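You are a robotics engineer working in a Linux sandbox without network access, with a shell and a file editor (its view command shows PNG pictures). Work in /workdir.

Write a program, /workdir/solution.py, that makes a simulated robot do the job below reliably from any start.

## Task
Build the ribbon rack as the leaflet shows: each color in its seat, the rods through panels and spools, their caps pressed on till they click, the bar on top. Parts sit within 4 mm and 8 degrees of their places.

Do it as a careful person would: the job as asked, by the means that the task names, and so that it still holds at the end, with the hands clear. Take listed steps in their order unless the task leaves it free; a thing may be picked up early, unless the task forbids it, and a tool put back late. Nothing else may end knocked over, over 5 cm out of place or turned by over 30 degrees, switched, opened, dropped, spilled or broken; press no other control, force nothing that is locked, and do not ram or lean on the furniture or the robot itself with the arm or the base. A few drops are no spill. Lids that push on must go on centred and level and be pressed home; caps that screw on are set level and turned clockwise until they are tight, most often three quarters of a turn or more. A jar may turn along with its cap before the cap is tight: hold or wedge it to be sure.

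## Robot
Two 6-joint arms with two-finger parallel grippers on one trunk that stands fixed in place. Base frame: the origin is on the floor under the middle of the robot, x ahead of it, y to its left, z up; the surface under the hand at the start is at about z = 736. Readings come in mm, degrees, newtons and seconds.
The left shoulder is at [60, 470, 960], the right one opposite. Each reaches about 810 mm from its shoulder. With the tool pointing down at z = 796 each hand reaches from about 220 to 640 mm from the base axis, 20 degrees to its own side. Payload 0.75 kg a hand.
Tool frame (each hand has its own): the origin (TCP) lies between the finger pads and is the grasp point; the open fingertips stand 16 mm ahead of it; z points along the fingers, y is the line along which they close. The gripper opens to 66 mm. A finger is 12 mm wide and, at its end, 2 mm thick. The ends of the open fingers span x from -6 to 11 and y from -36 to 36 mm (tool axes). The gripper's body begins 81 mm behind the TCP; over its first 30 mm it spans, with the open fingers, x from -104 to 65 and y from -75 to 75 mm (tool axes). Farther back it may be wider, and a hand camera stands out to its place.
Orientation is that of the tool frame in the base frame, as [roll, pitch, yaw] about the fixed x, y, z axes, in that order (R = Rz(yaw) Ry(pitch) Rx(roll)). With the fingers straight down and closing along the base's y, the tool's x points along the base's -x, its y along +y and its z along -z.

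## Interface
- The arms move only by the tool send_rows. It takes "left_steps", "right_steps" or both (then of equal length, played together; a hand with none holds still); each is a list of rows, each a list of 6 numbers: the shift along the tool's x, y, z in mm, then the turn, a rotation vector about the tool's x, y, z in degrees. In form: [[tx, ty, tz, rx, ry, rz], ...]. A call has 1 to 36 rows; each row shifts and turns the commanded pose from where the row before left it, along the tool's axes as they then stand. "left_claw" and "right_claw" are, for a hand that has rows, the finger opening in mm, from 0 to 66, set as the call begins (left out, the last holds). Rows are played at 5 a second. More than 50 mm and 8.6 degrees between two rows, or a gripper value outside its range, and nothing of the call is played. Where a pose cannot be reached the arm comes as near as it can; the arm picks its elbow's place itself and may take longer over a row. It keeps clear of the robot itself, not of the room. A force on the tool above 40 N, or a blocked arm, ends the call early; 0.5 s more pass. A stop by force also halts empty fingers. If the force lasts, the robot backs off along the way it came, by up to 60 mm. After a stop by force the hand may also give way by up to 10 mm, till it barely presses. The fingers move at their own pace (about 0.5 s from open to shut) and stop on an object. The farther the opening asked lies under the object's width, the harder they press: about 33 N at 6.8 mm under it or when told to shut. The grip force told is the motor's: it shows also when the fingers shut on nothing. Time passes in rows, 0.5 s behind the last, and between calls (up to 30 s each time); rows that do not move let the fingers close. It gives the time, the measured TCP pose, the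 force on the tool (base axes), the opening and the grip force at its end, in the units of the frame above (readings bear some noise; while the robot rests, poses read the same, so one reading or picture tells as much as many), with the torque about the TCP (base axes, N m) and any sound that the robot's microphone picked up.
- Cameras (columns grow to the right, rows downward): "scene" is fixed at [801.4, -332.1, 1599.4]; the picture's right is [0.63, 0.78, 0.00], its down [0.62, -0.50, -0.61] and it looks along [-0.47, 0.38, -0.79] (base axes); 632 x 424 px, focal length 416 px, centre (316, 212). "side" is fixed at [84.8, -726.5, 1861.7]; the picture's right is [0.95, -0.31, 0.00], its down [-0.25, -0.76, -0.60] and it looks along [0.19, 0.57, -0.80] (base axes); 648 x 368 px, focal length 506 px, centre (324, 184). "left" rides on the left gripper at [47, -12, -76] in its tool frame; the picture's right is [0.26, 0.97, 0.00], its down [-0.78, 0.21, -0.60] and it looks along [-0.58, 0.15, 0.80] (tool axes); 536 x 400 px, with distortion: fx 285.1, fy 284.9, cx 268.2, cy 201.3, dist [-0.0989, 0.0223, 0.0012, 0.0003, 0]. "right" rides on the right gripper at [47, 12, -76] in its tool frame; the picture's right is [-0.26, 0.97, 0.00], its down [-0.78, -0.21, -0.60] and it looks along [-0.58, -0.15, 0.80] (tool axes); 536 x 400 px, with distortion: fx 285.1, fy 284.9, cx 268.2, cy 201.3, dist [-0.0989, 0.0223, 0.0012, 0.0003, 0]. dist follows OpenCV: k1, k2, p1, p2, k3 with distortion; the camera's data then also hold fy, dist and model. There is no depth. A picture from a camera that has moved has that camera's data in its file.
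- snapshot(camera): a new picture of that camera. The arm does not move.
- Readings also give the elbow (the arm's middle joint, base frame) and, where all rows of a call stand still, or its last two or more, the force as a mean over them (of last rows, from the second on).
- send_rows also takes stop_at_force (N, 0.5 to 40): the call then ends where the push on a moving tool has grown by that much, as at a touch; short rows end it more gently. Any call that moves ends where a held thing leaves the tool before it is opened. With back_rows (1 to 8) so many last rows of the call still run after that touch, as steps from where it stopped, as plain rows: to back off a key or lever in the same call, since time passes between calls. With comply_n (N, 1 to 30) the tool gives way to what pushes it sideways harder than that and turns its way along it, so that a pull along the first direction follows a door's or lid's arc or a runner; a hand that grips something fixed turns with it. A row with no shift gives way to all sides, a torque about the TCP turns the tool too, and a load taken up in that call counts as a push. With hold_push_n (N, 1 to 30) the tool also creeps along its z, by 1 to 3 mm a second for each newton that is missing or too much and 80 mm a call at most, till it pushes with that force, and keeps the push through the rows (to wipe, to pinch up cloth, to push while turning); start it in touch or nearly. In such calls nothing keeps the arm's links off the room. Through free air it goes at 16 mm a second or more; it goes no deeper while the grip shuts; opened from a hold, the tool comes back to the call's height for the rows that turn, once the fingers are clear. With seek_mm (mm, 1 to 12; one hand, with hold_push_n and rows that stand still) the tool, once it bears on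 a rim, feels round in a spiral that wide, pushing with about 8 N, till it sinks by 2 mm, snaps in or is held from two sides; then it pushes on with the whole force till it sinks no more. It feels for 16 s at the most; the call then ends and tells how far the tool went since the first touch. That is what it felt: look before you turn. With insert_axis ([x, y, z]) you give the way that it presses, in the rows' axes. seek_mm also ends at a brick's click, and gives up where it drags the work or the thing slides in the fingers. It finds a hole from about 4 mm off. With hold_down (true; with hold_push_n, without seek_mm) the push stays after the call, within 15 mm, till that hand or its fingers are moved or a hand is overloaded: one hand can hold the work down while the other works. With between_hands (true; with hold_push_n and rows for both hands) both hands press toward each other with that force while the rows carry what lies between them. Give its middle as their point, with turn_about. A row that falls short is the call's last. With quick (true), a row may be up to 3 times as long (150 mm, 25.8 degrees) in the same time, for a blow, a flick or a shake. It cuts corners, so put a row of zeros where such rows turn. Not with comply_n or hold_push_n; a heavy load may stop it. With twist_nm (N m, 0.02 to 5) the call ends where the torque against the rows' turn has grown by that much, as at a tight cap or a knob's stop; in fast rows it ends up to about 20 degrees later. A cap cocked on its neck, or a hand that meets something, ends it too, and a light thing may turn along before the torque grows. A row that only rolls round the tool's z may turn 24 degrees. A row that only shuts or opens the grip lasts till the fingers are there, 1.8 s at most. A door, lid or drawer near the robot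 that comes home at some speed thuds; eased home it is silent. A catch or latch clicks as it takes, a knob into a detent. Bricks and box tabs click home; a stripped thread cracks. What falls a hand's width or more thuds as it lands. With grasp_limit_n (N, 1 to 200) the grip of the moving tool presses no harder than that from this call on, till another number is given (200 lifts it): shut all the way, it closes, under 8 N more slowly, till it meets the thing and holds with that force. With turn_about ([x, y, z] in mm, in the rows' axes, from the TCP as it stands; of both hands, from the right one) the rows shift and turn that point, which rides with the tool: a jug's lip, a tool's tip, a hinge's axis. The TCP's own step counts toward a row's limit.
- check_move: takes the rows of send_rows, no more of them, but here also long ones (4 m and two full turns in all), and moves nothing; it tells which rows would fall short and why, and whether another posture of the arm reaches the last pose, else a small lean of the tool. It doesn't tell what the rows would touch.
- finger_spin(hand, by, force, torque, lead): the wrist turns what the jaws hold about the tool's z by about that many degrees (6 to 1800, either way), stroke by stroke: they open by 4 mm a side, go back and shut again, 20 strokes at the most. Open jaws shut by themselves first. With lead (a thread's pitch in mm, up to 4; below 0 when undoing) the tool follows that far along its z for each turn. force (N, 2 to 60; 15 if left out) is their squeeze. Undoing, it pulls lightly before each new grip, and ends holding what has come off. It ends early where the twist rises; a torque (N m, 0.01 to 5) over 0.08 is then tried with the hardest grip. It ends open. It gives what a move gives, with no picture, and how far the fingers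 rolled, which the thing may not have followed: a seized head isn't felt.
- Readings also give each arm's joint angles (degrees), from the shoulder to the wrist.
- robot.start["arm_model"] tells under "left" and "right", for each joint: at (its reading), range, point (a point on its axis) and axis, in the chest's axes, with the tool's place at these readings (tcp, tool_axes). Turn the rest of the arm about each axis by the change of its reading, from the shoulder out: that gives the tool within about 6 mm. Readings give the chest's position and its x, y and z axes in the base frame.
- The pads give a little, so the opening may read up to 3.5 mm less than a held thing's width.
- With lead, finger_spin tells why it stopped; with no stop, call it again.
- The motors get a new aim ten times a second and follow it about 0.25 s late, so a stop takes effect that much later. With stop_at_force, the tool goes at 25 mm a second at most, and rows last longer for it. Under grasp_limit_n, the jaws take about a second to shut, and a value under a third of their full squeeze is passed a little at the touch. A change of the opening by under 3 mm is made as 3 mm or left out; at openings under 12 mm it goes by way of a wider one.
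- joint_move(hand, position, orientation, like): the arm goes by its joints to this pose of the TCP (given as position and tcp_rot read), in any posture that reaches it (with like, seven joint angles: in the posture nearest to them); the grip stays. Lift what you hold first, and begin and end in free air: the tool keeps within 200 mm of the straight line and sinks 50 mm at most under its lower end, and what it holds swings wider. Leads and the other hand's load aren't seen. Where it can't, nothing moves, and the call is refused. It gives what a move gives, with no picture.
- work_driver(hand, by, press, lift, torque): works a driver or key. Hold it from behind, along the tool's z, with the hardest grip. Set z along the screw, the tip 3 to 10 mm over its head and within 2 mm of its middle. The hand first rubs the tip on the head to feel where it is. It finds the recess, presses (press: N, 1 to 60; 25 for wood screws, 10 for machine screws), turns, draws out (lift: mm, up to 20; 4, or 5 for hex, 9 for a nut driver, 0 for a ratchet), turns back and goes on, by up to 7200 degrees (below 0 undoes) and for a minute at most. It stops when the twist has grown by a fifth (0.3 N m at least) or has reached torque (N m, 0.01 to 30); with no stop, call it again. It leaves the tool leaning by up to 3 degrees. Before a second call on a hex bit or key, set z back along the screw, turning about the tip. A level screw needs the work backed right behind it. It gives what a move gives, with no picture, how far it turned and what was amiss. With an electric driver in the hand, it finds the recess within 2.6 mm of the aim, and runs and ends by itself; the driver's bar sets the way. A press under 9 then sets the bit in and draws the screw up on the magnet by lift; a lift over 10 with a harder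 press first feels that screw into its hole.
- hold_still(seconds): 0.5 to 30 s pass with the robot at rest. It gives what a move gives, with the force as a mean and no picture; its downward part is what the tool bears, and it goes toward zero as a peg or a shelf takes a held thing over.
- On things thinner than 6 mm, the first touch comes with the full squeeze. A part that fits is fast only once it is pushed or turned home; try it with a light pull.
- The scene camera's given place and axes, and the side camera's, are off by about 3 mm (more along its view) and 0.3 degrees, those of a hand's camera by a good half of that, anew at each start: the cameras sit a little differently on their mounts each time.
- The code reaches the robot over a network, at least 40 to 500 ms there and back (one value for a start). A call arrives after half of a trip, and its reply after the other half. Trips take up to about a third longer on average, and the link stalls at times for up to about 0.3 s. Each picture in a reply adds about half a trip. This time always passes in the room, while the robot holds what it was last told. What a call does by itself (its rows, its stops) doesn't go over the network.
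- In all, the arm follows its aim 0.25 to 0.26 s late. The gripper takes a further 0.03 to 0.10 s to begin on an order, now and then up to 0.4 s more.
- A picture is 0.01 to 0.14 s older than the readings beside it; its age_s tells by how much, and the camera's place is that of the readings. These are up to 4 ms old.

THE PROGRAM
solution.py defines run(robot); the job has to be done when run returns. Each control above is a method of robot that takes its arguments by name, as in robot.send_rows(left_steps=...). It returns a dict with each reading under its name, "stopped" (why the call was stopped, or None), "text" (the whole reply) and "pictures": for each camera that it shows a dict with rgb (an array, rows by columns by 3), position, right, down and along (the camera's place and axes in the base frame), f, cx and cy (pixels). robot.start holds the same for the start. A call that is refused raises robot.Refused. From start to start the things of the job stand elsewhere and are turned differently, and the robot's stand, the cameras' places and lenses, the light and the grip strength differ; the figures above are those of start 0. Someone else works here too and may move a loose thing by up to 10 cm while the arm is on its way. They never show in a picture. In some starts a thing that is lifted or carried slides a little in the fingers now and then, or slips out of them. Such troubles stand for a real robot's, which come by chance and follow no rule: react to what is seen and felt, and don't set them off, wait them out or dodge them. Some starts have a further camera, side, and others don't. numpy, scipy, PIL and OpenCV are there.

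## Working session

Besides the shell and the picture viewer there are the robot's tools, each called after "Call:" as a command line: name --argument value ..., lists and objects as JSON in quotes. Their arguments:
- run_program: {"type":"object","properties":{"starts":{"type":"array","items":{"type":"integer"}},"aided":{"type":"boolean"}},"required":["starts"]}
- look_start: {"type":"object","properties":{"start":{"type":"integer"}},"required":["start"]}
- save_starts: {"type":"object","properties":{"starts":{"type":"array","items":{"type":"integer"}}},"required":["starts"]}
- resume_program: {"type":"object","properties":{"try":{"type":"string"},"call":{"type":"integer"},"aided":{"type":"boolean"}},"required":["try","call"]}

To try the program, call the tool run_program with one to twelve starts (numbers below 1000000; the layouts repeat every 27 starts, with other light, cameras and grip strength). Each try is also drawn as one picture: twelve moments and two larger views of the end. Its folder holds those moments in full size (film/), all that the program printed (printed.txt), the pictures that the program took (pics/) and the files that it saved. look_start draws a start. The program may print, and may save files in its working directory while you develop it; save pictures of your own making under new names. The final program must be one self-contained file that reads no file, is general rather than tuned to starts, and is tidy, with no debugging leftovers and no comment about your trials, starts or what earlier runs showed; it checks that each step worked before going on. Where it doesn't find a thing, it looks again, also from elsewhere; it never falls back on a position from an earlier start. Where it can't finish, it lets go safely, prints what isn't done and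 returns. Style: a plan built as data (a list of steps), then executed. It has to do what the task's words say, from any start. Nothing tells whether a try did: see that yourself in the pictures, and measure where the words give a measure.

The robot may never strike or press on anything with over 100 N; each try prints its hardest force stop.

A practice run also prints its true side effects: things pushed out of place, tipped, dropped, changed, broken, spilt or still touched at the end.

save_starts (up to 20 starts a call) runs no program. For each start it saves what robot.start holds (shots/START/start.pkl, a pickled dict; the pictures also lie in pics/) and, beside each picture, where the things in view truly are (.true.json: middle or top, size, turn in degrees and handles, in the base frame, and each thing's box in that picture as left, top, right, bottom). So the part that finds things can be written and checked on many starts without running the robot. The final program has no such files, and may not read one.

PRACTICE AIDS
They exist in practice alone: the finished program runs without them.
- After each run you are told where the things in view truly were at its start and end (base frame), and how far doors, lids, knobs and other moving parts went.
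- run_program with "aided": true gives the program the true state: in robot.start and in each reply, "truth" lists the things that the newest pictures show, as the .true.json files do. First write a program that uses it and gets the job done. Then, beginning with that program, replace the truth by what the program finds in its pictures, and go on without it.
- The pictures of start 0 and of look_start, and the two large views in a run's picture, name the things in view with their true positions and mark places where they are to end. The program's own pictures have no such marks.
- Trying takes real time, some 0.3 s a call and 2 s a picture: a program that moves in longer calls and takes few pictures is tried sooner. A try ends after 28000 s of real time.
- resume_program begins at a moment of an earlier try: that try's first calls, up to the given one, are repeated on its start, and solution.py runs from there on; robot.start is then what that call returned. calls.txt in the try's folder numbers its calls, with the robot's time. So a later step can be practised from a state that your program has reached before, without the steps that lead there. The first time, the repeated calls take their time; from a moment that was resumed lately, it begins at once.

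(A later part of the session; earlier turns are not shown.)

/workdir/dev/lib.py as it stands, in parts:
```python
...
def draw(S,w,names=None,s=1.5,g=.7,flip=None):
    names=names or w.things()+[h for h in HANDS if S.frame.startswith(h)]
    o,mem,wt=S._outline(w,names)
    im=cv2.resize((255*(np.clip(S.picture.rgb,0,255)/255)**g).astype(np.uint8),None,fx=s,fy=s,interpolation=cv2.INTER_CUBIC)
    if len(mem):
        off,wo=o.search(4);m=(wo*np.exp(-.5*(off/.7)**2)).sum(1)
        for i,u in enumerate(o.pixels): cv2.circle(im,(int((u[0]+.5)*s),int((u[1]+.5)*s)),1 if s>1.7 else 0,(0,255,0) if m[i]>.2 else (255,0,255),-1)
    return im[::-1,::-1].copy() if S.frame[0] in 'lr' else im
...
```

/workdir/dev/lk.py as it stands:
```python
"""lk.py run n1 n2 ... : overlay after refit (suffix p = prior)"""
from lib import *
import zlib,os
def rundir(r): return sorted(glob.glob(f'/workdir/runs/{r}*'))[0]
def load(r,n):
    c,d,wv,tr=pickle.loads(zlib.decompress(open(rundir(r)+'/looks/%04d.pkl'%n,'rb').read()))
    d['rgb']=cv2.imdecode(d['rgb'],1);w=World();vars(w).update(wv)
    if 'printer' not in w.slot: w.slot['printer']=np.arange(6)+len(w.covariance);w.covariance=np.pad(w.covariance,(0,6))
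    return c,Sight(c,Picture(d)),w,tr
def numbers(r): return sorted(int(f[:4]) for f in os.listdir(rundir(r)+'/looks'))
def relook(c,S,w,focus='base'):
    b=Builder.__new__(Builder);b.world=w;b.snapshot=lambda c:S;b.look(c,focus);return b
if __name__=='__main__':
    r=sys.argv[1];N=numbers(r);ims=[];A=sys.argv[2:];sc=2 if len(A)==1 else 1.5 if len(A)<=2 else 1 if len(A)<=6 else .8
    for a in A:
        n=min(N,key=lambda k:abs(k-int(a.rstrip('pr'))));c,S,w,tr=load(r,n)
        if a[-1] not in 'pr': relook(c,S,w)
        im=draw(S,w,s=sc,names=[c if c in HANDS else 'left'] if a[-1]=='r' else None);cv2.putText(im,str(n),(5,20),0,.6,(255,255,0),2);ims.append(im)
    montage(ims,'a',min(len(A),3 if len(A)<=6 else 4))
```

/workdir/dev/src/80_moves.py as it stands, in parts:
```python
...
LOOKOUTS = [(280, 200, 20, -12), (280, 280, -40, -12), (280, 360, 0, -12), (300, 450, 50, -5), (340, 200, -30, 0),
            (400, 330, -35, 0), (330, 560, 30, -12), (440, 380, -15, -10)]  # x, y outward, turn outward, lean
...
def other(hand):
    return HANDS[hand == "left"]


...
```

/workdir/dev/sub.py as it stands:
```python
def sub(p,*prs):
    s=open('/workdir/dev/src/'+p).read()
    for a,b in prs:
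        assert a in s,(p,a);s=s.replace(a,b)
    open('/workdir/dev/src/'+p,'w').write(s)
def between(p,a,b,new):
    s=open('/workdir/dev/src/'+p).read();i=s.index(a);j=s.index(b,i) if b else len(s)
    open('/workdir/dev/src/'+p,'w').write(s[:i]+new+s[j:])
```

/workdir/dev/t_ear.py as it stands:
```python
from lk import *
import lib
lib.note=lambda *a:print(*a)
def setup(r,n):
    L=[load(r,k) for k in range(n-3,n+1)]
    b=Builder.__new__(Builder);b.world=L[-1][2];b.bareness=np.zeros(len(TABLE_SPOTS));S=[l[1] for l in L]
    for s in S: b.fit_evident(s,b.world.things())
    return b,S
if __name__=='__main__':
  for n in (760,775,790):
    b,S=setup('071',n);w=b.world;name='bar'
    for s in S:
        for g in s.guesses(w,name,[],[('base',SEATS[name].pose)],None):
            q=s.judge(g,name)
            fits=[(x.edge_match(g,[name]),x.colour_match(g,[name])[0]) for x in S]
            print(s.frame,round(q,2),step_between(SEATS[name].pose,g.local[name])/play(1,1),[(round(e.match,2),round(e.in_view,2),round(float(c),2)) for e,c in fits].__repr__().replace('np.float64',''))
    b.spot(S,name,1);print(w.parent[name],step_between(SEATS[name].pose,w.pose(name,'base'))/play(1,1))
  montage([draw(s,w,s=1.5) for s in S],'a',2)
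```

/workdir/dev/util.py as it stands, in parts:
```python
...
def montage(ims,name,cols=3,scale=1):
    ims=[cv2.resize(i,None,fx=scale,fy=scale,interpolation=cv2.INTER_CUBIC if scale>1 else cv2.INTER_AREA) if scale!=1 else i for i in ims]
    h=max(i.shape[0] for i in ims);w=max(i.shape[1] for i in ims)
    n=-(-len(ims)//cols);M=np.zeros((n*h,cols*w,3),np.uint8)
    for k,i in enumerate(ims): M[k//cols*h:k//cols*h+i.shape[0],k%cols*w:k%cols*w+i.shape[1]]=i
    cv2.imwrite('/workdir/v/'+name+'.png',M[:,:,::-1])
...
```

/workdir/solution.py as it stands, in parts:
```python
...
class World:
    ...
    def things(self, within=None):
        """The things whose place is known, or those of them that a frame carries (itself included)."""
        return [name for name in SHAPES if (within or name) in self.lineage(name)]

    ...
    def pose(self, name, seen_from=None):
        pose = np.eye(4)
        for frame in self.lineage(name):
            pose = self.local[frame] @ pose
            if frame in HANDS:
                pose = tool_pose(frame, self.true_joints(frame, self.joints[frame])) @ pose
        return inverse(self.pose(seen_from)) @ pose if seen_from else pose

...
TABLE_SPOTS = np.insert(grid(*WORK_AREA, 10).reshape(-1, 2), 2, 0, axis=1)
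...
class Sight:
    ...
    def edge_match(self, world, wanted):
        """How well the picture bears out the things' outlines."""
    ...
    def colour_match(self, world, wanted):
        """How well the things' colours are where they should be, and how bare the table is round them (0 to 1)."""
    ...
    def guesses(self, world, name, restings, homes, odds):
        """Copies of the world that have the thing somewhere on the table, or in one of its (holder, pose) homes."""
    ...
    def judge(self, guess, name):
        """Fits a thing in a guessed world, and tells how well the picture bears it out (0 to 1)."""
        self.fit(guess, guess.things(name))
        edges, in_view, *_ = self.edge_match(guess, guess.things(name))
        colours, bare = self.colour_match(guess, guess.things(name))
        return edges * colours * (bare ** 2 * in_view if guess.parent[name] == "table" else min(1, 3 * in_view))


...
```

```bash
cd /workdir/dev; export OMP_NUM_THREADS=1 OPENBLAS_NUM_THREADS=1; ls ../runs/076_start177/pics | grep png | head -40 | tr '\n' ' '; echo; python replay.py 076_start177 60 | cut -c1-150 | grep -v OFF
```

```text
000_left.png 000_right.png 000_scene.png 000_side.png 006_side.png 007_scene.png 008_right.png 009_left.png 013_side.png 014_scene.png 015_right.png 016_left.png 020_side.png 021_scene.png 022_right.png 023_left.png 027_side.png 028_scene.png 029_right.png 030_left.png 034_side.png 035_scene.png 036_right.png 037_left.png 041_side.png 042_scene.png 043_right.png 044_left.png 048_side.png 049_scene.png 050_right.png 051_left.png 055_side.png 056_scene.png 057_right.png 058_left.png 070_side.png 071_scene.png 072_right.png 073_left.png 
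[0] STEP base
[9] search stand 1 [0.68 0.63 0.17 0.15 0.09 0.08] scene camera
[9] search second tray 1 [0.41 0.38 0.31 0.27 0.21 0.15] right camera
[9] search base 1 [0.78 0.77 0.74 0.68 0.2  0.14] scene camera
[9] search cradle 1 [0.52 0.46 0.42 0.37 0.33 0.33] left camera
[9] search first tray 1 [0.24 0.11 0.1  0.02 0.02 0.02] left camera
[9] search bar 1 [0.46 0.44 0.43 0.39 0.38 0.36] left camera
[9] search printer 1 [0.54 0.09 0.08 0.04 0.04 0.03] right camera
[16] search first tray 1 [0.25 0.12 0.03 0.01 0.01 0.01] left camera
[23] search first tray 1 [0.3  0.12 0.02 0.01 0.01 0.  ] left camera
[30] search first tray 0.95 [0.13 0.11 0.01 0.01 0.01 0.  ] side camera
[37] search first tray 0.87 [0.13 0.1  0.08 0.07 0.05 0.01] right camera
[44] search first tray 0.78 [0.05 0.05 0.01 0.   0.   0.  ] left camera
[51] search first tray 0.70 [0.13 0.11 0.01 0.01 0.   0.  ] side camera
[58] search first tray 0.62 [0.09 0.06 0.   0.   0.   0.  ] scene camera
Trouble with the base: cannot find the first tray
[58] TROUBLE cannot find the first tray
```

```bash
cd /workdir/dev; export OMP_NUM_THREADS=1 OPENBLAS_NUM_THREADS=1; cmp ../solution.py solution_076.py && echo same; cat > t_177.py <<'E'
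from t_ear import *
ims=[]
for n in (9,23):
    b,S=setup('9076_start177',n);w=b.world;name='first tray'
    for s in S:
        best=None
        for g in s.guesses(w,name,[np.eye(4)],[],np.ones(len(TABLE_SPOTS))):
            q=s.judge(g,name)
            if best is None or q>best[0]: best=(q,g)
        if best:
            q,g=best;e=s.edge_match(g,g.things(name));print(n,s.frame,np.array([q,e.match,e.in_view,*s.colour_match(g,g.things(name))]),g.pose(name)[:3,3])
        if n==23: ims.append(draw(s,best[1] if best else w,s=1))
montage(ims,'a',2)
E
python t_177.py
```

```text
same
9 side camera [0.01 0.15 1.   0.26 0.6 ] [304.35 293.43 742.42]
9 scene camera [0.04 0.31 1.   0.39 0.59] [250.52 289.91 745.38]
9 right camera [0.14 0.72 0.67 0.29 0.99] [314.35 -25.05 742.59]
9 left camera [0.24 0.74 0.96 0.71 0.69] [236.95 306.21 742.05]
23 side camera [0.01 0.14 0.75 0.27 0.64] [286.11  94.86 743.95]
23 scene camera [0.02 0.16 1.   0.35 0.61] [263.56 297.45 743.98]
23 right camera [0.01 0.17 0.59 0.15 0.92] [ 598.17 -336.35  743.98]
23 left camera [0.3  0.63 1.   0.71 0.82] [241.49 293.39 744.11]
```

View /workdir/v/a.png

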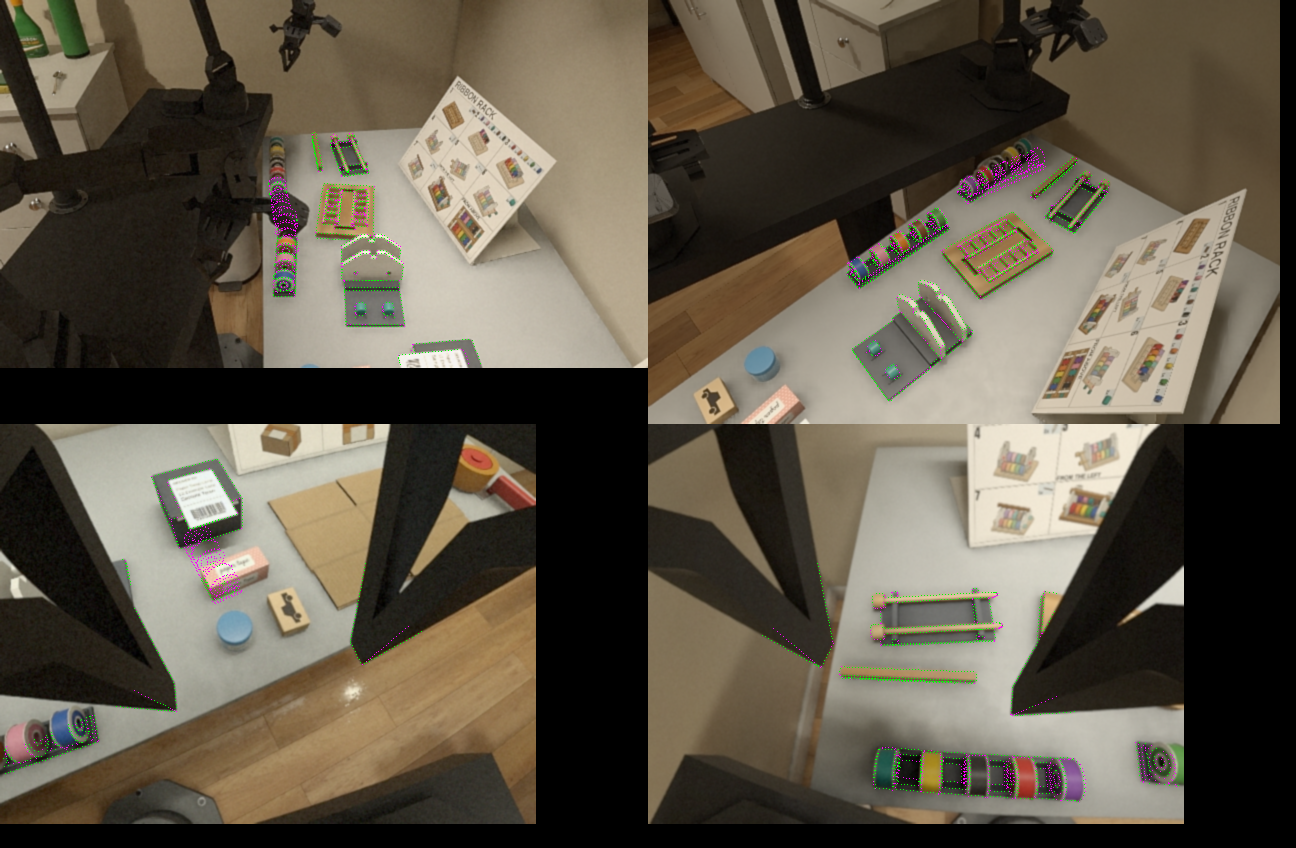

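```bash
cd /workdir; cmp solution.py dev/solution_076.py && echo same; wc solution.py; ls dev/src; grep -n "CONVINCING\|strictness\|setbacks" dev/src/*.py
```

```text
same
  2110  13332 113252 solution.py
00_head.py
10_solids.py
20_kit.py
30_picture.py
40_kin.py
50_world.py
60_sight.py
70_drive.py
72_reach.py
75_body.py
80_moves.py
82_choose.py
85_build.py
90_plan.py
dev/src/80_moves.py:15:CONVINCING = collections.defaultdict(lambda: 0.35, stand=0.5, base=0.55, rack=0.37, cradle=0.5, bar=0.42, panel=1.0)
dev/src/80_moves.py:212:    def spot(self, sights, name, strictness):
dev/src/80_moves.py:225:        note("search", name, strictness, np.round(sorted(g[0] for g in guesses)[::-1][:6], 2), source and source.frame)
dev/src/80_moves.py:230:        if rating > CONFIRMED or quality > strictness * CONVINCING[kind]:
dev/src/82_choose.py:21:    setbacks = 0  # in the step at hand; after one, other grips and stopovers get a chance
dev/src/82_choose.py:96:        whims = functools.partial(np.random.default_rng(self.setbacks).uniform, 0, min(self.setbacks, 3) / 2)
dev/src/85_build.py:354:        self.setbacks, self.clicked = 0, False
dev/src/85_build.py:363:                self.setbacks += 1
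```

```bash
cd /workdir; sed -n 1,330p dev/src/80_moves.py
```

```text
# ---------------------------------------------------------------------------------------------------
# Moving and looking

FAST, STEADY, SLOW = 32.0, 12.0, 4.0  # mm a row
HOVER, LIFT, STAND_OFF = 60.0, 45.0, 30.0  # before a part that is taken, over its holder, before its seat
RUN_UP, LEAST_RUN, WIDE_OPEN = 16.0, 0.4 * DEG, 66.0
WELL_MATCHED, EVIDENT, CONFIRMED, HALF_MATCHED, UNMATCHED, CLEARLY_BETTER = 0.75, 0.55, 0.5, 0.48, 0.22, 0.18
PADS = shift(z=10)  # where the fingers hold a part
SLIDE, FAR_SLIDE = play((4, 0.5, 4), (3, 8, 3)), play((11, 0.3, 11), (1, 13, 1))  # between the pads
LOOKOUTS = [(280, 200, 20, -12), (280, 280, -40, -12), (280, 360, 0, -12), (300, 450, 50, -5), (340, 200, -30, 0),
            (400, 330, -35, 0), (330, 560, 30, -12), (440, 380, -15, -10)]  # x, y outward, turn outward, lean
PARKING = (300, 440, 0, 0)
SEARCH_ORDER = ["stand", "second tray", "base", "cradle", "first tray", "bar",
                *(part for parts in PACKING.values() for part in parts)]
CONVINCING = collections.defaultdict(lambda: 0.35, stand=0.5, base=0.55, rack=0.37, cradle=0.5, bar=0.42, panel=1.0)
RESTING = collections.defaultdict(
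    lambda: [np.eye(4)],
    spool=[shift(z=23), shift(z=11.1) @ turn(Y, 90 * DEG)],
    cap=[shift(z=11), shift(z=8.5) @ turn(Y, 90 * DEG), shift(z=8.5) @ turn(Y, -90 * DEG)],
    rod=[shift(z=11) @ turn(Y, 2.4 * DEG)],
    panel=[shift(z=TENON_LENGTH), shift(z=5) @ turn(Y, 90 * DEG), shift(z=22) @ turn(Y, 50 * DEG)],
    bar=[np.eye(4), shift(z=6) @ turn(X, 90 * DEG)])


def lookout(hand, x, y, yaw, lean):
    return shift(x, -SIDE[hand] * y, 1060) @ turn(Z, -SIDE[hand] * yaw * DEG) @ turn(Y, np.pi - lean * DEG)


def other(hand):
    return HANDS[hand == "left"]


class Mover(Body):
    """Brings hands, and what they hold, to where they are wanted, by sight."""

    def room(self, hand, tools, balls, without=()):
        """How far spheres that ride on the tool stay from everything else, for each tool pose."""
        world = self.world
        obstacles = [(SHAPES[name], world.pose(name)) for name in world.things()
                     if not {hand, *without} & set(world.lineage(name))] + [(PLATFORM, np.eye(4))]
        if other(hand) not in without:
            obstacles += [(HAND_BULK, world.pose(other(hand))),
                          (FOREARM_BULK, link_frames(other(hand), world.joints[other(hand)])[0][2])]
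        return clearance(tools, balls, obstacles, world.pose("table")[2, 3])

    def _line(self, hand, start, goal):
        step = step_between(start, goal)
        count = 1 + int(np.linalg.norm(step[:3]) / 10)
        low, high = JOINT_RANGE[0] - 4 * DEG, JOINT_RANGE[1] + 4 * DEG
        return [np.clip(self.world.readings_for(hand, start @ from_step(step * share)), low, high)
                for share in np.arange(1, count + 1) / count]

    def slide(self, hand, goal, pace=STEADY, **how):
        """Moves the tool along a straight line."""
        self.follow(hand, self._line(hand, self.world.pose(hand), goal), pace, **how)

    def travel(self, hand, goal):
        """Swings the tool to a pose in free air, as high as it takes to pass over everything. Empty fingers open."""
        world, start = self.world, self.world.pose(hand)
        load = world.things(hand)
        balls = np.vstack([hand_balls(world.opening[hand] if load else WIDE_OPEN)]
                          + [part_balls(SHAPES[name], world.pose(name, hand)) for name in load])
        routes = []
        for height in world.pose("table")[2, 3] + np.arange(80 if load else 130, 330, 25):
            up, over = (shift(z=max(0, height - pose[2, 3])) @ pose for pose in (start, goal))
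            rise, fall = self._line(hand, start, up), self._line(hand, over, over) + self._line(hand, over, goal)
            swing = list(np.linspace(rise[-1], fall[0], 24))
            tools = np.array([tool_pose(hand, world.true_joints(hand, joints)) for joints in swing])
            routes.append((self.room(hand, tools, balls).min(), rise + swing + fall))
            if routes[-1][0] > 22:
                break
        self.regain_track(hand)
        for name in load:
            world.loosen(name, free_play(name, play(1, 1.5)))
        self.follow(hand, max(routes, key=lambda route: route[0])[1], FAST, None if load else WIDE_OPEN)

    def park(self, hand):
        if gap_between(self.world.pose(hand), lookout(hand, *PARKING))[0] > 50:
            self.travel(hand, lookout(hand, *PARKING))

    def approach(self, hand, goal, way, **how):
        """Comes to a tool pose from one side, by a run-up in which every joint turns and so takes up its friction."""
        end = self.world.readings_for(hand, goal)
        run = end - self.world.readings_for(hand, shift(*RUN_UP * way) @ goal)
        run = np.where(run < -LEAST_RUN / 5, -1, 1) * np.maximum(np.abs(run), LEAST_RUN)
        self.follow(hand, [end - run, end], STEADY, **how)

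    def align(self, hand, goal, way, frame, points, tolerance):
        """Approaches a tool pose till some points, given in a frame that rides on the tool, are where it wants them."""
        blocked = 0
        for attempt in range(6):
            self.approach(hand, goal, way)
            miss = apply(inverse(goal @ frame) @ self.world.pose(hand) @ frame, points) - points
            note("  align", np.abs(miss).max(0), miss.mean(0))
            if np.all(np.abs(miss) < np.multiply(tolerance, 1 + attempt / 5)):
                return
            blocked += np.abs(miss).max() > 4.5
            if blocked == 3:
                raise Trouble(f"something is in the {hand} hand's way")

    def insist(self, sight, name, small, large):
        """Fits a thing, allowing for a small motion or else for a large one. If neither will do, it is lost."""
        best = near = sight.tried_fit(self.world, name, free_play(name, small))
        if near.match < WELL_MATCHED and near.in_view > 0.1:
            unsure = self.world.copy()
            if name in PACKING:
                unsure.waver()
            far = sight.tried_fit(unsure, name, free_play(name, large))
            if far.match > max(near.match, UNMATCHED) + CLEARLY_BETTER and far.evidence > 1.3 * near.evidence:
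                best = far
        note("   pursue", name, np.array([near.match, best.match]), best.in_view, step_between(self.world.pose(name, sight.frame), best.world.pose(name, sight.frame)) / play(1, 1))
        # The bar's long edges match anywhere along them.
        trusted = near if self.world.parent[name] == "table" else best
        misleading = name == "bar" and (trusted.match < HALF_MATCHED or sight.bar_shift(best.world) > 7)
        if best.match > UNMATCHED and not misleading:
            self.world.become(best.world)
        elif best.in_view > 0.2:
            self.world.forget(name)
            raise Trouble(f"the {name} is not where it was")

    def fit_evident(self, sight, names):
        """Fits those of the things that stand on the table and that the picture shows beyond doubt."""
        for name in names:
            if self.world.parent[name] == "table":
                fit = sight.tried_fit(self.world, name, play(0, 0))
                if fit.match > EVIDENT and fit.in_view > min(0.7, self.world.doubt(name, sight.frame) / 30):
                    self.world.become(fit.world)

    def fit_held(self, sight, name):
        """Fits a held part. The worse it matches, the farther it is sought along the fingers' faces."""
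        hand = self.world.parent[name]
        pads = self.world.pose(hand, name) @ PADS
        best = near = sight.tried_fit(self.world, name, play(0.15, 0.2), pads)
        poor_view = near.in_view < 0.1 or (name == "bar" and sight.frame == f"{hand} camera")
        for number, spread in enumerate([SLIDE, FAR_SLIDE] + [SLIDE] * 20):
            if poor_view or best.match > (WELL_MATCHED if number < 2 else UNMATCHED + CLEARLY_BETTER):
                break
            far = sight.tried_fit(self.world, name, spread, pads, sight.random.normal(0, FAR_SLIDE) * (number >= 2))
            if far.match > max(best.match, max(near.match, UNMATCHED) + CLEARLY_BETTER):
                best = far
        if near.match < HALF_MATCHED and best.match < WELL_MATCHED and not poor_view:  # a knock may have turned it far
            starts = [sight.random.normal(play(0, angle * Y), SLIDE) for angle in range(-80, 81, 4)]
            far = max((sight.tried_fit(self.world, name, SLIDE, pads, start) for start in starts),
                      key=lambda fit: fit.match)
            if far.match > max(best.match, HALF_MATCHED) + CLEARLY_BETTER and far.evidence > best.evidence:
                best = far
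        note("   pursue", name, np.array([near.match, best.match, number]), best.in_view, step_between(self.world.pose(name, sight.frame), best.world.pose(name, sight.frame)) / play(1, 1))
        if best.match > (HALF_MATCHED if poor_view else UNMATCHED):
            self.world.become(best.world)

    def fit_sweep(self, sight, name, most, spread, about=np.eye(4)):
        """Fits a part anew from many poses, up to a step (in the axes of a pose) to either side."""
        shares = np.linspace(-1, 1, 21)
        fits = [sight.tried_fit(self.world, name, spread, about, share * most) for share in shares]
        best = np.argmax([fit.match for fit in fits] - 0.05 * np.abs(shares))
        note("   sweep", np.array([fit.match for fit in fits]), step_between(self.world.local[name], fits[best].world.local[name]) / play(1, 1))
        self.world.become(fits[best].world)

    def look(self, hand, *focus):
        """Corrects the world by a hand's picture: first what the hand holds, then the focus, then the rest."""
        sight, world = self.snapshot(hand), self.world
        main = dict.fromkeys(world.lineage(name)[-2] for name in (*world.things(hand), *focus) if name != "table")
        for name in main:
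            if world.parent[name] in HANDS:
                self.fit_held(sight, name)
            else:
                self.insist(sight, name, play(0, 0), play((8, 8, 0), (0, 0, 5)) if name in PACKING else play(8, 15))
        self.fit_evident(sight, [name for name in world.things() if name not in main])
        return sight

    def watch(self, hand, point, best_view):
        """Brings an empty hand to where its camera has a good view of a point. False if there is no such place.

        A view is given by its turn from the hand's own side toward the robot's, its lean and its distance.
        """
        views = np.array(list(itertools.product(range(-60, 91, 15), range(5, 66, 10), range(130, 260, 30))))
        tools = np.array([shift(*point) @ turn(Z, (90 - side) * SIDE[hand] * DEG) @ turn(Y, np.pi - lean * DEG)
                          @ shift(0.35 * distance, 0, -distance) for side, lean, distance in views])
        costs = strain(hand, tools) + np.sum(((views - best_view) / (50, 30, 100)) ** 2, 1)
        costs[self.room(hand, tools, hand_balls(WIDE_OPEN)) < 35] = np.inf
        note("watch", views[costs.argmin()], costs.min())
        if np.isfinite(costs.min()):
            self.travel(hand, tools[costs.argmin()])
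        return np.isfinite(costs.min())

    def rummage(self, sights, name, guesses):
        """Varies guesses at a part that may lie on other things. Gives the best, after its rating in two pictures."""
        shape, random = SHAPES[name], np.random.default_rng(0)
        others = [(SHAPES[thing], self.world.pose(thing, "table")) for thing in self.world.things()]

        def rated(guess):
            fits = [(sight.edge_match(guess, [name]), sight.colour_match(guess, [name])[0]) for sight in sights]
            qualities = sorted(edges.match * colours * min(1, 1.5 * edges.in_view) for edges, colours in fits)
            sunk = -clearance(guess.pose(name, "table")[None], np.insert(shape.corners, 3, 0, axis=1), others, 0)[0]
            return np.mean(qualities[-2:]) - 0.02 * max(0, sunk - 4) * (guess.parent[name] == "table"), guess

        pool = unvaried = sorted(map(rated, guesses), key=lambda entry: -entry[0])
        for sight in sights * (240 // len(sights)):
            if pool[0][0] > 0.65:
                break
            pose = pool[int(random.exponential(3)) % len(pool)][1].pose(name, "table")
            middle, eye = apply(pose, shape.corners.mean(0)), self.world.pose(random.choice(sights).frame, "table")
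            moved = unit(eye[:3, 3] - middle) * max(random.normal(0, 15), 5 - middle[2]) + random.normal(0, (6, 6, 0))
            turned = turn(random.choice([Z, *pose[:3, :3].T]), random.standard_cauchy() * 20 * DEG)
            varied = shift(*middle + moved) @ turned @ shift(*-middle) @ pose
            guess = sight.supposing(self.world, name, varied, propped=True)
            sight.fit(guess, [name])
            pool = sorted([*pool, rated(guess)], key=lambda entry: -entry[0])
        note("rummage", name, pool[0][0], len(pool), pool[0][1].pose(name)[:3, 3], pool[0][1].pose(name)[2, :3])
        return pool[0] if pool[0][0] > CONFIRMED else unvaried[0]

    def spot(self, sights, name, strictness):
        """Puts a thing into the world if the pictures show it."""
        world, odds = self.world, np.ones(len(TABLE_SPOTS))
        homes = [(holder, parts[name]) for holder, parts in PACKING.items() if name in parts]
        astray = name in SEATS and name in world.local
        if astray:  # likely near where it was, unless it rolls, and not on the clutter
            homes.append(("base", SEATS[name].pose))
            away = np.linalg.norm((TABLE_SPOTS - world.local[name][:3, 3])[:, :2], axis=1)
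            odds = np.clip(1.8 - away / 150, 0.6 if kind_of(name) in ROUND else 0.3, 1) / (1 + (self.bareness < 0))
        restings = RESTING[kind_of(name)][:None if astray else 1]
        guesses = [(sight.judge(guess, name), guess, sight) for sight in sights
                   for guess in sight.guesses(world, name, restings, homes, odds)]
        quality, found, source = max(guesses, key=lambda guess: guess[0], default=(0, None, None))
        note("search", name, strictness, np.round(sorted(g[0] for g in guesses)[::-1][:6], 2), source and source.frame)
        rating = 0
        if astray and guesses:
            (rating, found), source = self.rummage(sights, name, [guess for _, guess, _ in guesses]), None
        kind = "rack" if name == "base" and "base" in world.parent.values() else kind_of(name)
        if rating > CONFIRMED or quality > strictness * CONVINCING[kind]:
            world.become(found)
            self.bareness[spots_under(name, world.pose(name, "table")) & (name in PACKING)] = np.inf
            for sight in sights:
                if sight is not source:
                    self.fit_evident(sight, [name])

    def search(self, names, if_seen=()):
        """Finds things on the table, looking from one lookout after the other."""
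        world = self.world
        for number, place in enumerate(LOOKOUTS):
            for hand in HANDS:
                self.travel(hand, lookout(hand, *place))
            sights = [self.snapshot(camera) for camera in reversed(self.cameras)]
            for sight in sights:
                self.fit_evident(sight, world.things())
            for name in (*names, *if_seen):
                if not world.lineage(name):
                    self.spot(sights, name, min(1, 1.2 - number / 12))
            self.bareness += sum(sight.bareness(world) for sight in sights[-len(HANDS):])
            if all(world.lineage(name) for name in names) and (number >= 2 or not if_seen):
                return
        raise Trouble("cannot find the " + ", ".join(name for name in names if not world.lineage(name)))
```

```bash
cd /workdir; sed -n 300,420p dev/src/85_build.py; cat dev/src/90_plan.py
```

```text
            self.press_together(name, transfer, rod)
            self.let_go(name, transfer)
            self.open_and_leave("left")
        else:
            self.lead_in(name, transfer)
            self.let_go(name, transfer)
        return self.clicked

    def lay_down(self, hand, name):
        """Lowers a part onto the bare table, however it lies in the fingers, and lets it go."""
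        world = self.world
        balls = np.vstack([hand_balls(WIDE_OPEN), part_balls(SHAPES[name], world.pose(name, hand))])
        upright = shift(z=np.max(balls[:, 2] + balls[:, 3]) + 2) @ turn(Y, np.pi)
        tools = np.array([world.pose("table") @ shift(*spot) @ upright for spot in TABLE_SPOTS])
        cluttered = KDTree(TABLE_SPOTS[self.bareness <= 0]).query(TABLE_SPOTS)[0] < 50
        costs = (strain(hand, tools) + np.linalg.norm(TABLE_SPOTS[:, :2] - HANDY_SPOT, axis=1) / 50
                 + 50 * cluttered + 100 * (self.room(hand, tools, balls) < 1))
        self.travel(hand, shift(z=STAND_OFF) @ tools[costs.argmin()])
        self.slide(hand, tools[costs.argmin()], SLOW, touching=True)
        world.forget(name)
        self.open_and_leave(hand)

    def stand_clear(self):
        """Puts down what the hands hold, and takes them out of the way."""
        for hand in HANDS:
            for name in self.world.things(hand):
                transfers = [self.choose(name, place) for place in self.stopovers(name)]
                transfer = min(transfers, key=lambda transfer: transfer.cost, default=None)
                with contextlib.suppress(Trouble):
                    if transfer and np.isfinite(transfer.cost):
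                        self.lead_in(name, transfer)
                        self.let_go(name, transfer)
            with contextlib.suppress(Trouble):
                for name in self.world.things(hand):
                    self.lay_down(hand, name)
            with contextlib.suppress(Trouble):
                self.park(hand)

    def recover(self, part):
        """Gets both hands into free air. What they no longer hold, or a part on the table, is to be found anew."""
        world = self.world
        world.waver()
        if world.parent.get(part) == "table":
            world.forget(part)
        for hand in HANDS:
            for name in world.things(hand):
                if not self.grips(hand, name):
                    world.forget(name)
            with contextlib.suppress(Trouble):
                if not world.things(hand):
                    self.open_and_leave(hand)

    def carry_out(self, action, name, *details):
        """Works at a step of the plan till it is done."""
        self.setbacks, self.clicked = 0, False
        for _ in range(ATTEMPTS):
            try:
                self.find_missing()
                if getattr(self, action)(name, *details):
                    return
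            except Trouble as trouble:
                print(f"Trouble with the {name}: {trouble}")
                note("TROUBLE", trouble)
                self.setbacks += 1
                self.recover(name)
        raise Trouble(f"the {name} is not in its place after {ATTEMPTS} attempts")


# ---------------------------------------------------------------------------------------------------
# The plan, in the leaflet's order. In the base, x runs to the right and y to the back.

def spool_row(y, *colours):
    return [("set_in", f"{colour} spool", Seat(shift((number - 2) * SEAT_PITCH, y, AXIS_Z), Z, DIVIDER_HEIGHT))
            for number, colour in enumerate(colours)]


def panel_seat(x):
    return Seat(shift(x, 0, PANEL_Z), Z, TENON_LENGTH, (9, -0.5))


def rod_seat(y):
    return Seat(shift(-PANEL_X - 5, y, AXIS_Z), -X, ROD_LENGTH, (155, 110, 65, 28, 8, -0.5), hands=["left"])


def cap_seat(y):
    return Seat(shift(CAP_X, y, AXIS_Z), X, CAP_BORE, (1,), hands=["right"])


PLAN = [
    ("make_handy", "base"),
    *spool_row(ROW_Y, "purple", "pink", "teal", "brown", "black"),
    *spool_row(-ROW_Y, "red", "orange", "yellow", "green", "blue"),
    ("set_in", "first panel", panel_seat(-PANEL_X)),
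    ("set_in", "second panel", panel_seat(PANEL_X)),
    ("set_in", "first rod", rod_seat(ROW_Y)),
    ("set_in", "second rod", rod_seat(-ROW_Y)),
    ("press_on", "first cap", cap_seat(ROW_Y), "first rod"),
    ("press_on", "second cap", cap_seat(-ROW_Y), "second rod"),
    ("set_in", "bar", Seat(shift(z=PANEL_Z + NOTCH_Z - BAR_NOTCH), Z, PANEL_TOP - NOTCH_Z + BAR_NOTCH, (8, -0.5)))]
SEATS = {name: details[0] for _, name, *details in PLAN if details}


def run(robot):
    builder = Builder(robot)
    for number, step in enumerate(PLAN):
        try:
            builder.carry_out(*step)
        except Trouble as trouble:
            print(f"Giving up: {trouble}. Not in place: " + ", ".join(name for _, name, *_ in PLAN[number:]))
            break
    else:
        print("The rack is built.")
    builder.stand_clear()
```

```bash
cd /workdir; ls; ls runs 2>/dev/null | tail -15; grep -n "def find_missing" -A25 dev/src/*.py; grep -n "def judge" -A32 dev/src/60_sight.py; cat dev/replay.py
```

```text
__pycache__
dev
pics
runs
shots
solution.py
start0
v
075_start167
076_start176
076_start177
076_start178
076_start179
076_start180
076_start181
076_start182
076_start183
076_start184
076_start185
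076_start186
076_start187
9073_start167
9076_start177
dev/src/85_build.py:39:    def find_missing(self):
dev/src/85_build.py-40-        """Looks for all things whose place is not known."""
dev/src/85_build.py-41-        missing = [name for name in SEARCH_ORDER if name not in self.world.parent]
dev/src/85_build.py-42-        if missing:
dev/src/85_build.py-43-            self.search(missing, if_seen=[] if self.bareness.any() else ["printer"])
dev/src/85_build.py-44-        if self.world.parent["base"] == "table" and self.world.pose("base")[1, 0] > 0:
dev/src/85_build.py-45-            self.world.hand_over("base", "table", turn(Z, np.pi))
dev/src/85_build.py-46-
dev/src/85_build.py-47-    def offset(self, name, seat):
dev/src/85_build.py-48-        """How far a part is from a seat, in the holder's axes."""
dev/src/85_build.py-49-        return self.world.pose(name, seat.holder)[:3, 3] - seat.pose[:3, 3]
dev/src/85_build.py-50-
dev/src/85_build.py-51-    def distance(self, name, seat):
dev/src/85_build.py-52-        """How far a part still has to go into a seat; for the bar, its higher end."""
dev/src/85_build.py-53-        raised = PANEL_X * abs(self.world.pose(name)[2, 0]) if name == "bar" else 0
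dev/src/85_build.py-54-        return self.offset(name, seat) @ seat.way + raised
dev/src/85_build.py-55-
dev/src/85_build.py-56-    def is_seated(self, name, seat):
dev/src/85_build.py-57-        return (self.world.parent.get(name) == seat.holder
dev/src/85_build.py-58-                and max(np.linalg.norm(self.offset(name, seat)), self.distance(name, seat)) < IN_PLACE[0]
dev/src/85_build.py-59-                and off_axis(name, self.world.local[name], seat) < IN_PLACE[3])
dev/src/85_build.py-60-
dev/src/85_build.py-61-    def is_threaded(self, name, seat):
dev/src/85_build.py-62-        """Whether a rod, a cap or the bar is partway in, so that lifting it would take a panel along."""
dev/src/85_build.py-63-        return (kind_of(name) in ("rod", "cap", "bar") and seat.holder == "base"
dev/src/85_build.py-64-                and self.distance(name, seat) < seat.entry - 3 * seat.way[2]
266:    def judge(self, guess, name):
267-        """Fits a thing in a guessed world, and tells how well the picture bears it out (0 to 1)."""
268-        self.fit(guess, guess.things(name))
269-        edges, in_view, *_ = self.edge_match(guess, guess.things(name))
270-        colours, bare = self.colour_match(guess, guess.things(name))
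271-        return edges * colours * (bare ** 2 * in_view if guess.parent[name] == "table" else min(1, 3 * in_view))
272-
273-
"""replay.py RUN [last picture]: runs the program on a clean run's recorded pictures; saves looks to runs/R<run>"""
from lib import *
import lib,os,zlib
from PIL import Image
R='/workdir/runs/'+sys.argv[1];st=start(int(R.split('start')[1]));LASTPIC=int(sys.argv[2]) if len(sys.argv)>2 else 9999
OUT='/workdir/runs/9'+sys.argv[1];os.makedirs(OUT+'/looks',exist_ok=True)
num=lambda f:int(os.path.basename(f).split('_')[0])
pics=sorted((f for f in glob.glob(R+'/pics/*.png') if num(f)),key=num);cur=[0]
def note(*a):
    f=lambda x:('%.2f'%x) if isinstance(x,(float,np.floating)) else '('+' '.join(map(f,x))+')' if isinstance(x,tuple) else str(x)
    if 'align' not in a[0]: print('[%d]'%cur[0],*map(f,a),flush=True)
lib.note=note
mount={h:inverse(T_of(st[h+'_position'],st[h+'_tcp_rot']))@Picture(st['pictures'][h]).told_pose for h in HANDS}
class Rb: start=st;Refused=KeyError
class B(Builder):
    def regain_track(s,h): pass
    def follow(s,hand,waypoints,pace,claw=None,**k):
        s.world.read_arm(hand,waypoints[-1].copy(),s.world.opening[hand] if claw is None else claw)
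    def set_claw(s,hand,o): s.world.opening[hand]=o or s.width
    def grasp(s,hand,name,aim): s.width=handling_for(name,aim).width;super().grasp(hand,name,aim)
    def snapshot(s,camera):
        f=pics.pop(0);cur[0]=num(f)
        if cur[0]>LASTPIC: sys.exit()
        assert camera in f.split('/')[-1],(camera,f)
        d=json.load(open(f[:-3]+'json'));d['rgb']=np.array(Image.open(f).convert('RGB'));p=Picture(d)
        if camera in HANDS:
            T=p.told_pose@inverse(mount[camera]);g=step_between(tool_pose(camera,s.world.joints[camera]),T)/play(1,1)
            if np.abs(g).max()>3: note('OFF',g)
            s.world.joints[camera]=joints_for(camera,T)
        d['rgb']=cv2.imencode('.png',d['rgb'])[1]
        open(OUT+'/looks/%04d.pkl'%cur[0],'wb').write(zlib.compress(pickle.dumps((camera,d,vars(s.world),None)),1))
        return Sight(camera,p)
b=B(Rb)
for step in PLAN: note('STEP',step[1]);b.carry_out(*step)
```

```bash
cd /workdir/dev; diff -r src src_bak16 && echo "src = bak16"; export OMP_NUM_THREADS=1 OPENBLAS_NUM_THREADS=1
PYTHONPATH=. python - <<'E'
from sub import *
sub('80_moves.py',
('''"""Finds things on the table, looking from one lookout after the other."""
        world = self.world
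        for number, place in enumerate(LOOKOUTS):''','''"""Finds things on the table, looking from one lookout after the other, less strictly as it goes on."""
        world = self.world
        for number, place in enumerate(LOOKOUTS + LOOKOUTS[:3]):'''),
('min(1, 1.2 - number / 12))','np.clip(1.2 - number / 12, 0.6, 1))'))
E
cat final.sh; ./final.sh go; diff ../solution.py solution_076.py
```

```text
src = bak16
#!/bin/bash
cd /workdir/dev; python - <<'P'
import glob,re
s=''.join(open(f).read() for f in sorted(glob.glob('src/*.py')))
s=s.replace('''                for hand in HANDS:
                    note("squeeze"''','''                    note("squeeze"''').replace("        before = world.local[name]\n","")
s=re.sub(r'(?m)^ *note\(.*\n','',s)
open('/workdir/dev/final_build.py','w').write(s.rstrip('\n')+'\n')
P
python -m py_compile final_build.py; awk 'length>120{print FILENAME": "FNR": "length": "$0}' final_build.py; grep -n "note(" final_build.py; python -m pyflakes final_build.py 2>&1 | head; wc final_build.py
[ "$1" = go ] && cp final_build.py ../solution.py; true
python3.13: No module named pyflakes
  2110  13341 113305 final_build.py
1510c1510
<         """Finds things on the table, looking from one lookout after the other, less strictly as it goes on."""
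---
>         """Finds things on the table, looking from one lookout after the other."""
1512c1512
<         for number, place in enumerate(LOOKOUTS + LOOKOUTS[:3]):
---
>         for number, place in enumerate(LOOKOUTS):
1520c1520
<                     self.spot(sights, name, np.clip(1.2 - number / 12, 0.6, 1))
---
>                     self.spot(sights, name, min(1, 1.2 - number / 12))
```

Call:
run_program --starts '[177]'

```text
start 177: the program ran to its end; ended at 1037 s after 543 calls; force stops 0; side effects: none; picture: runs/078_start177/film.png
truly, at the start (base frame, mm): oak rack base middle [451.0, 133.0, 758.0], turned -90.0 degrees; red ribbon spool middle [253.0, 243.0, 771.0], turned -169.0 degrees; orange ribbon spool middle [319.0, -36.0, 771.0], turned -173.0 degrees; yellow ribbon spool middle [233.0, 345.0, 771.0], turned -169.0 degrees; green ribbon spool middle [307.0, 68.0, 771.0], turned -173.0 degrees; blue ribbon spool middle [331.0, -139.0, 771.0], turned -173.0 degrees; purple ribbon spool middle [262.0, 191.0, 771.0], turned -169.0 degrees; pink ribbon spool middle [325.0, -87.0, 771.0], turned -173.0 degrees; teal ribbon spool middle [223.0, 396.0, 771.0], turned -169.0 degrees; brown ribbon spool middle [313.0, 16.0, 771.0], turned -173.0 degrees; black ribbon spool middle [243.0, 294.0, 771.0], turned -169.0 degrees; white end panel middle [516.0, -54.0, 794.0], turned -84.0 degrees; white end panel middle [521.0, -104.0, 794.0], turned -84.0 degrees; wooden rod middle [418.0, 381.0, 762.0], turned -163.0 degrees; wooden rod middle [468.0, 396.0, 762.0], turned -163.0 degrees; oak tie bar middle [344.0, 406.0, 751.0], turned 102.0 degrees
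truly, at the end (base frame, mm): oak rack base middle [451.0, 133.0, 758.0], turned -90.0 degrees; red ribbon spool middle [415.0, 186.0, 783.0], turned 0.0 degrees; orange ribbon spool middle [415.0, 159.0, 783.0], turned -178.0 degrees; yellow ribbon spool middle [416.0, 133.0, 783.0], turned 1.0 degrees; green ribbon spool middle [416.0, 106.0, 783.0], turned -180.0 degrees; blue ribbon spool middle [416.0, 80.0, 783.0], turned 0.0 degrees; purple ribbon spool middle [487.0, 186.0, 783.0], turned 0.0 degrees; pink ribbon spool middle [486.0, 160.0, 783.0], turned -180.0 degrees; teal ribbon spool middle [488.0, 134.0, 783.0], turned -180.0 degrees; brown ribbon spool middle [488.0, 107.0, 783.0], turned 0.0 degrees; black ribbon spool middle [487.0, 81.0, 783.0], turned -180.0 degrees; white end panel middle [450.0, 208.0, 794.0], turned -90.0 degrees; white end panel middle [452.0, 57.0, 794.0], turned -90.0 degrees; wooden rod middle [415.0, 137.0, 782.0], turned -179.0 degrees; wooden rod middle [488.0, 137.0, 782.0], turned -179.0 degrees; oak tie bar middle [451.0, 133.0, 831.0], turned 90.0 degrees
The rack is built.
```

```bash
cd /workdir/dev; cp ../solution.py solution_078.py; cp -r src src_bak17; cat check063.py | head -40
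```

```text
import numpy as np
D={
140:([462,98,765,-76],[[414,140,791],[422,115,791],[428,89,790],[433,64,790],[440,38,791],[485,158,790],[492,132,790],[498,107,791],[503,81,790],[510,55,791],[444,171,801],[481,25,801],[427,93,790],[496,110,790],[462,97,838]]),
141:([469,134,746,-72],[[418,172,772],[427,147,772],[434,123,772],[443,98,772],[450,72,772],[486,195,772],[494,169,772],[503,145,772],[511,121,772],[519,94,772],[445,205,783],[492,62,783],[433,126,771],[501,148,771],[468,133,819]]),
142:([439,207,764,-86],[[398,256,790],[402,230,790],[402,204,790],[404,178,790],[407,152,790],[470,262,790],[472,236,790],[475,210,790],[476,184,790],[479,158,790],[433,281,801],[444,131,801],[401,207,789],[473,213,789],[438,206,837]]),
143:([428,153,762,-81],[[383,199,787],[388,173,788],[392,147,788],[397,121,787],[400,95,787],[455,210,788],[460,185,787],[464,158,787],[468,133,787],[472,107,788],[416,227,798],[441,78,798],[393,151,786],[464,163,786],[428,152,835]]),
144:([464,89,755,-80],[[420,134,780],[425,109,780],[429,83,780],[433,56,780],[437,30,780],[491,147,780],[496,120,780],[499,94,780],[505,69,780],[509,43,780],[451,163,791],[477,14,791],[428,87,779],[499,98,779],[464,88,828]]),
145:([448,35,759,-86],[[409,84,784],[409,59,785],[412,32,785],[413,6,784],[416,-20,784],[481,90,785],[481,63,785],[483,38,785],[485,12,784],[487,-15,785],[443,110,796],[453,-41,796],[412,36,784],[484,41,784],[448,34,832]]),
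146:([506,61,754,-83],[[464,108,779],[466,82,779],[470,56,779],[473,30,779],[476,4,779],[536,118,780],[539,92,779],[542,65,780],[544,39,780],[549,14,779],[496,135,790],[515,-15,790],[469,60,778],[541,69,778],[506,61,827]]),
147:([473,-7,766,-88],[[436,44,791],[437,17,791],[437,-9,791],[439,-35,791],[440,-62,791],[508,47,791],[508,21,791],[509,-6,791],[509,-32,791],[511,-58,791],[470,68,802],[477,-83,802],[438,-5,790],[509,-1,790],[474,-8,839]]),
148:([467,44,762,-71],[[417,82,788],[426,57,788],[434,33,788],[441,7,787],[450,-18,788],[485,105,788],[492,80,787],[502,56,787],[509,31,788],[518,5,788],[443,115,798],[491,-28,798],[432,36,787],[499,59,787],[467,43,835]]),
149:([452,121,756,-86],[[412,170,781],[415,144,781],[417,119,781],[417,92,781],[419,66,781],[484,176,781],[486,150,781],[487,124,781],[491,98,781],[491,71,781],[447,195,792],[457,45,792],[416,122,780],[489,127,780],[453,120,829]]),
150:([470,35,749,-90],[[435,87,774],[434,61,774],[434,35,774],[435,8,774],[435,-18,774],[507,87,774],[506,61,774],[506,35,774],[507,8,774],[506,-18,774],[470,110,785],[470,-41,785],[435,39,773],[506,39,773],[470,35,822]]),
151:([416,102,762,-99],[[390,159,788],[384,133,788],[380,107,788],[377,81,788],[373,55,788],[460,148,787],[457,122,787],[452,95,788],[448,70,787],[444,44,787],[429,176,799],[404,27,799],[382,111,787],[453,99,787],[416,101,835]]),
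}
want=[[(i-2)*26.2,-36,25.4] for i in range(5)]+[[(i-2)*26.2,36,25.4] for i in range(5)]+[[-75.5,0,36.3],[75.5,0,36.3],[-3.2,-36,25],[-3.2,36,25],[0,0,73]]
want=np.array(want)
for s,(b,p) in D.items():
    a=np.radians(b[3]);R=np.array([[np.cos(a),-np.sin(a),0],[np.sin(a),np.cos(a),0],[0,0,1]])
    e=np.linalg.norm((np.array(p)-b[:3])@R-want,axis=1)
    print(s,'spools %.1f panels %.1f rods %.1f bar %.1f'%(e[:10].max(),e[10:12].max(),e[12:14].max(),e[14]))
```

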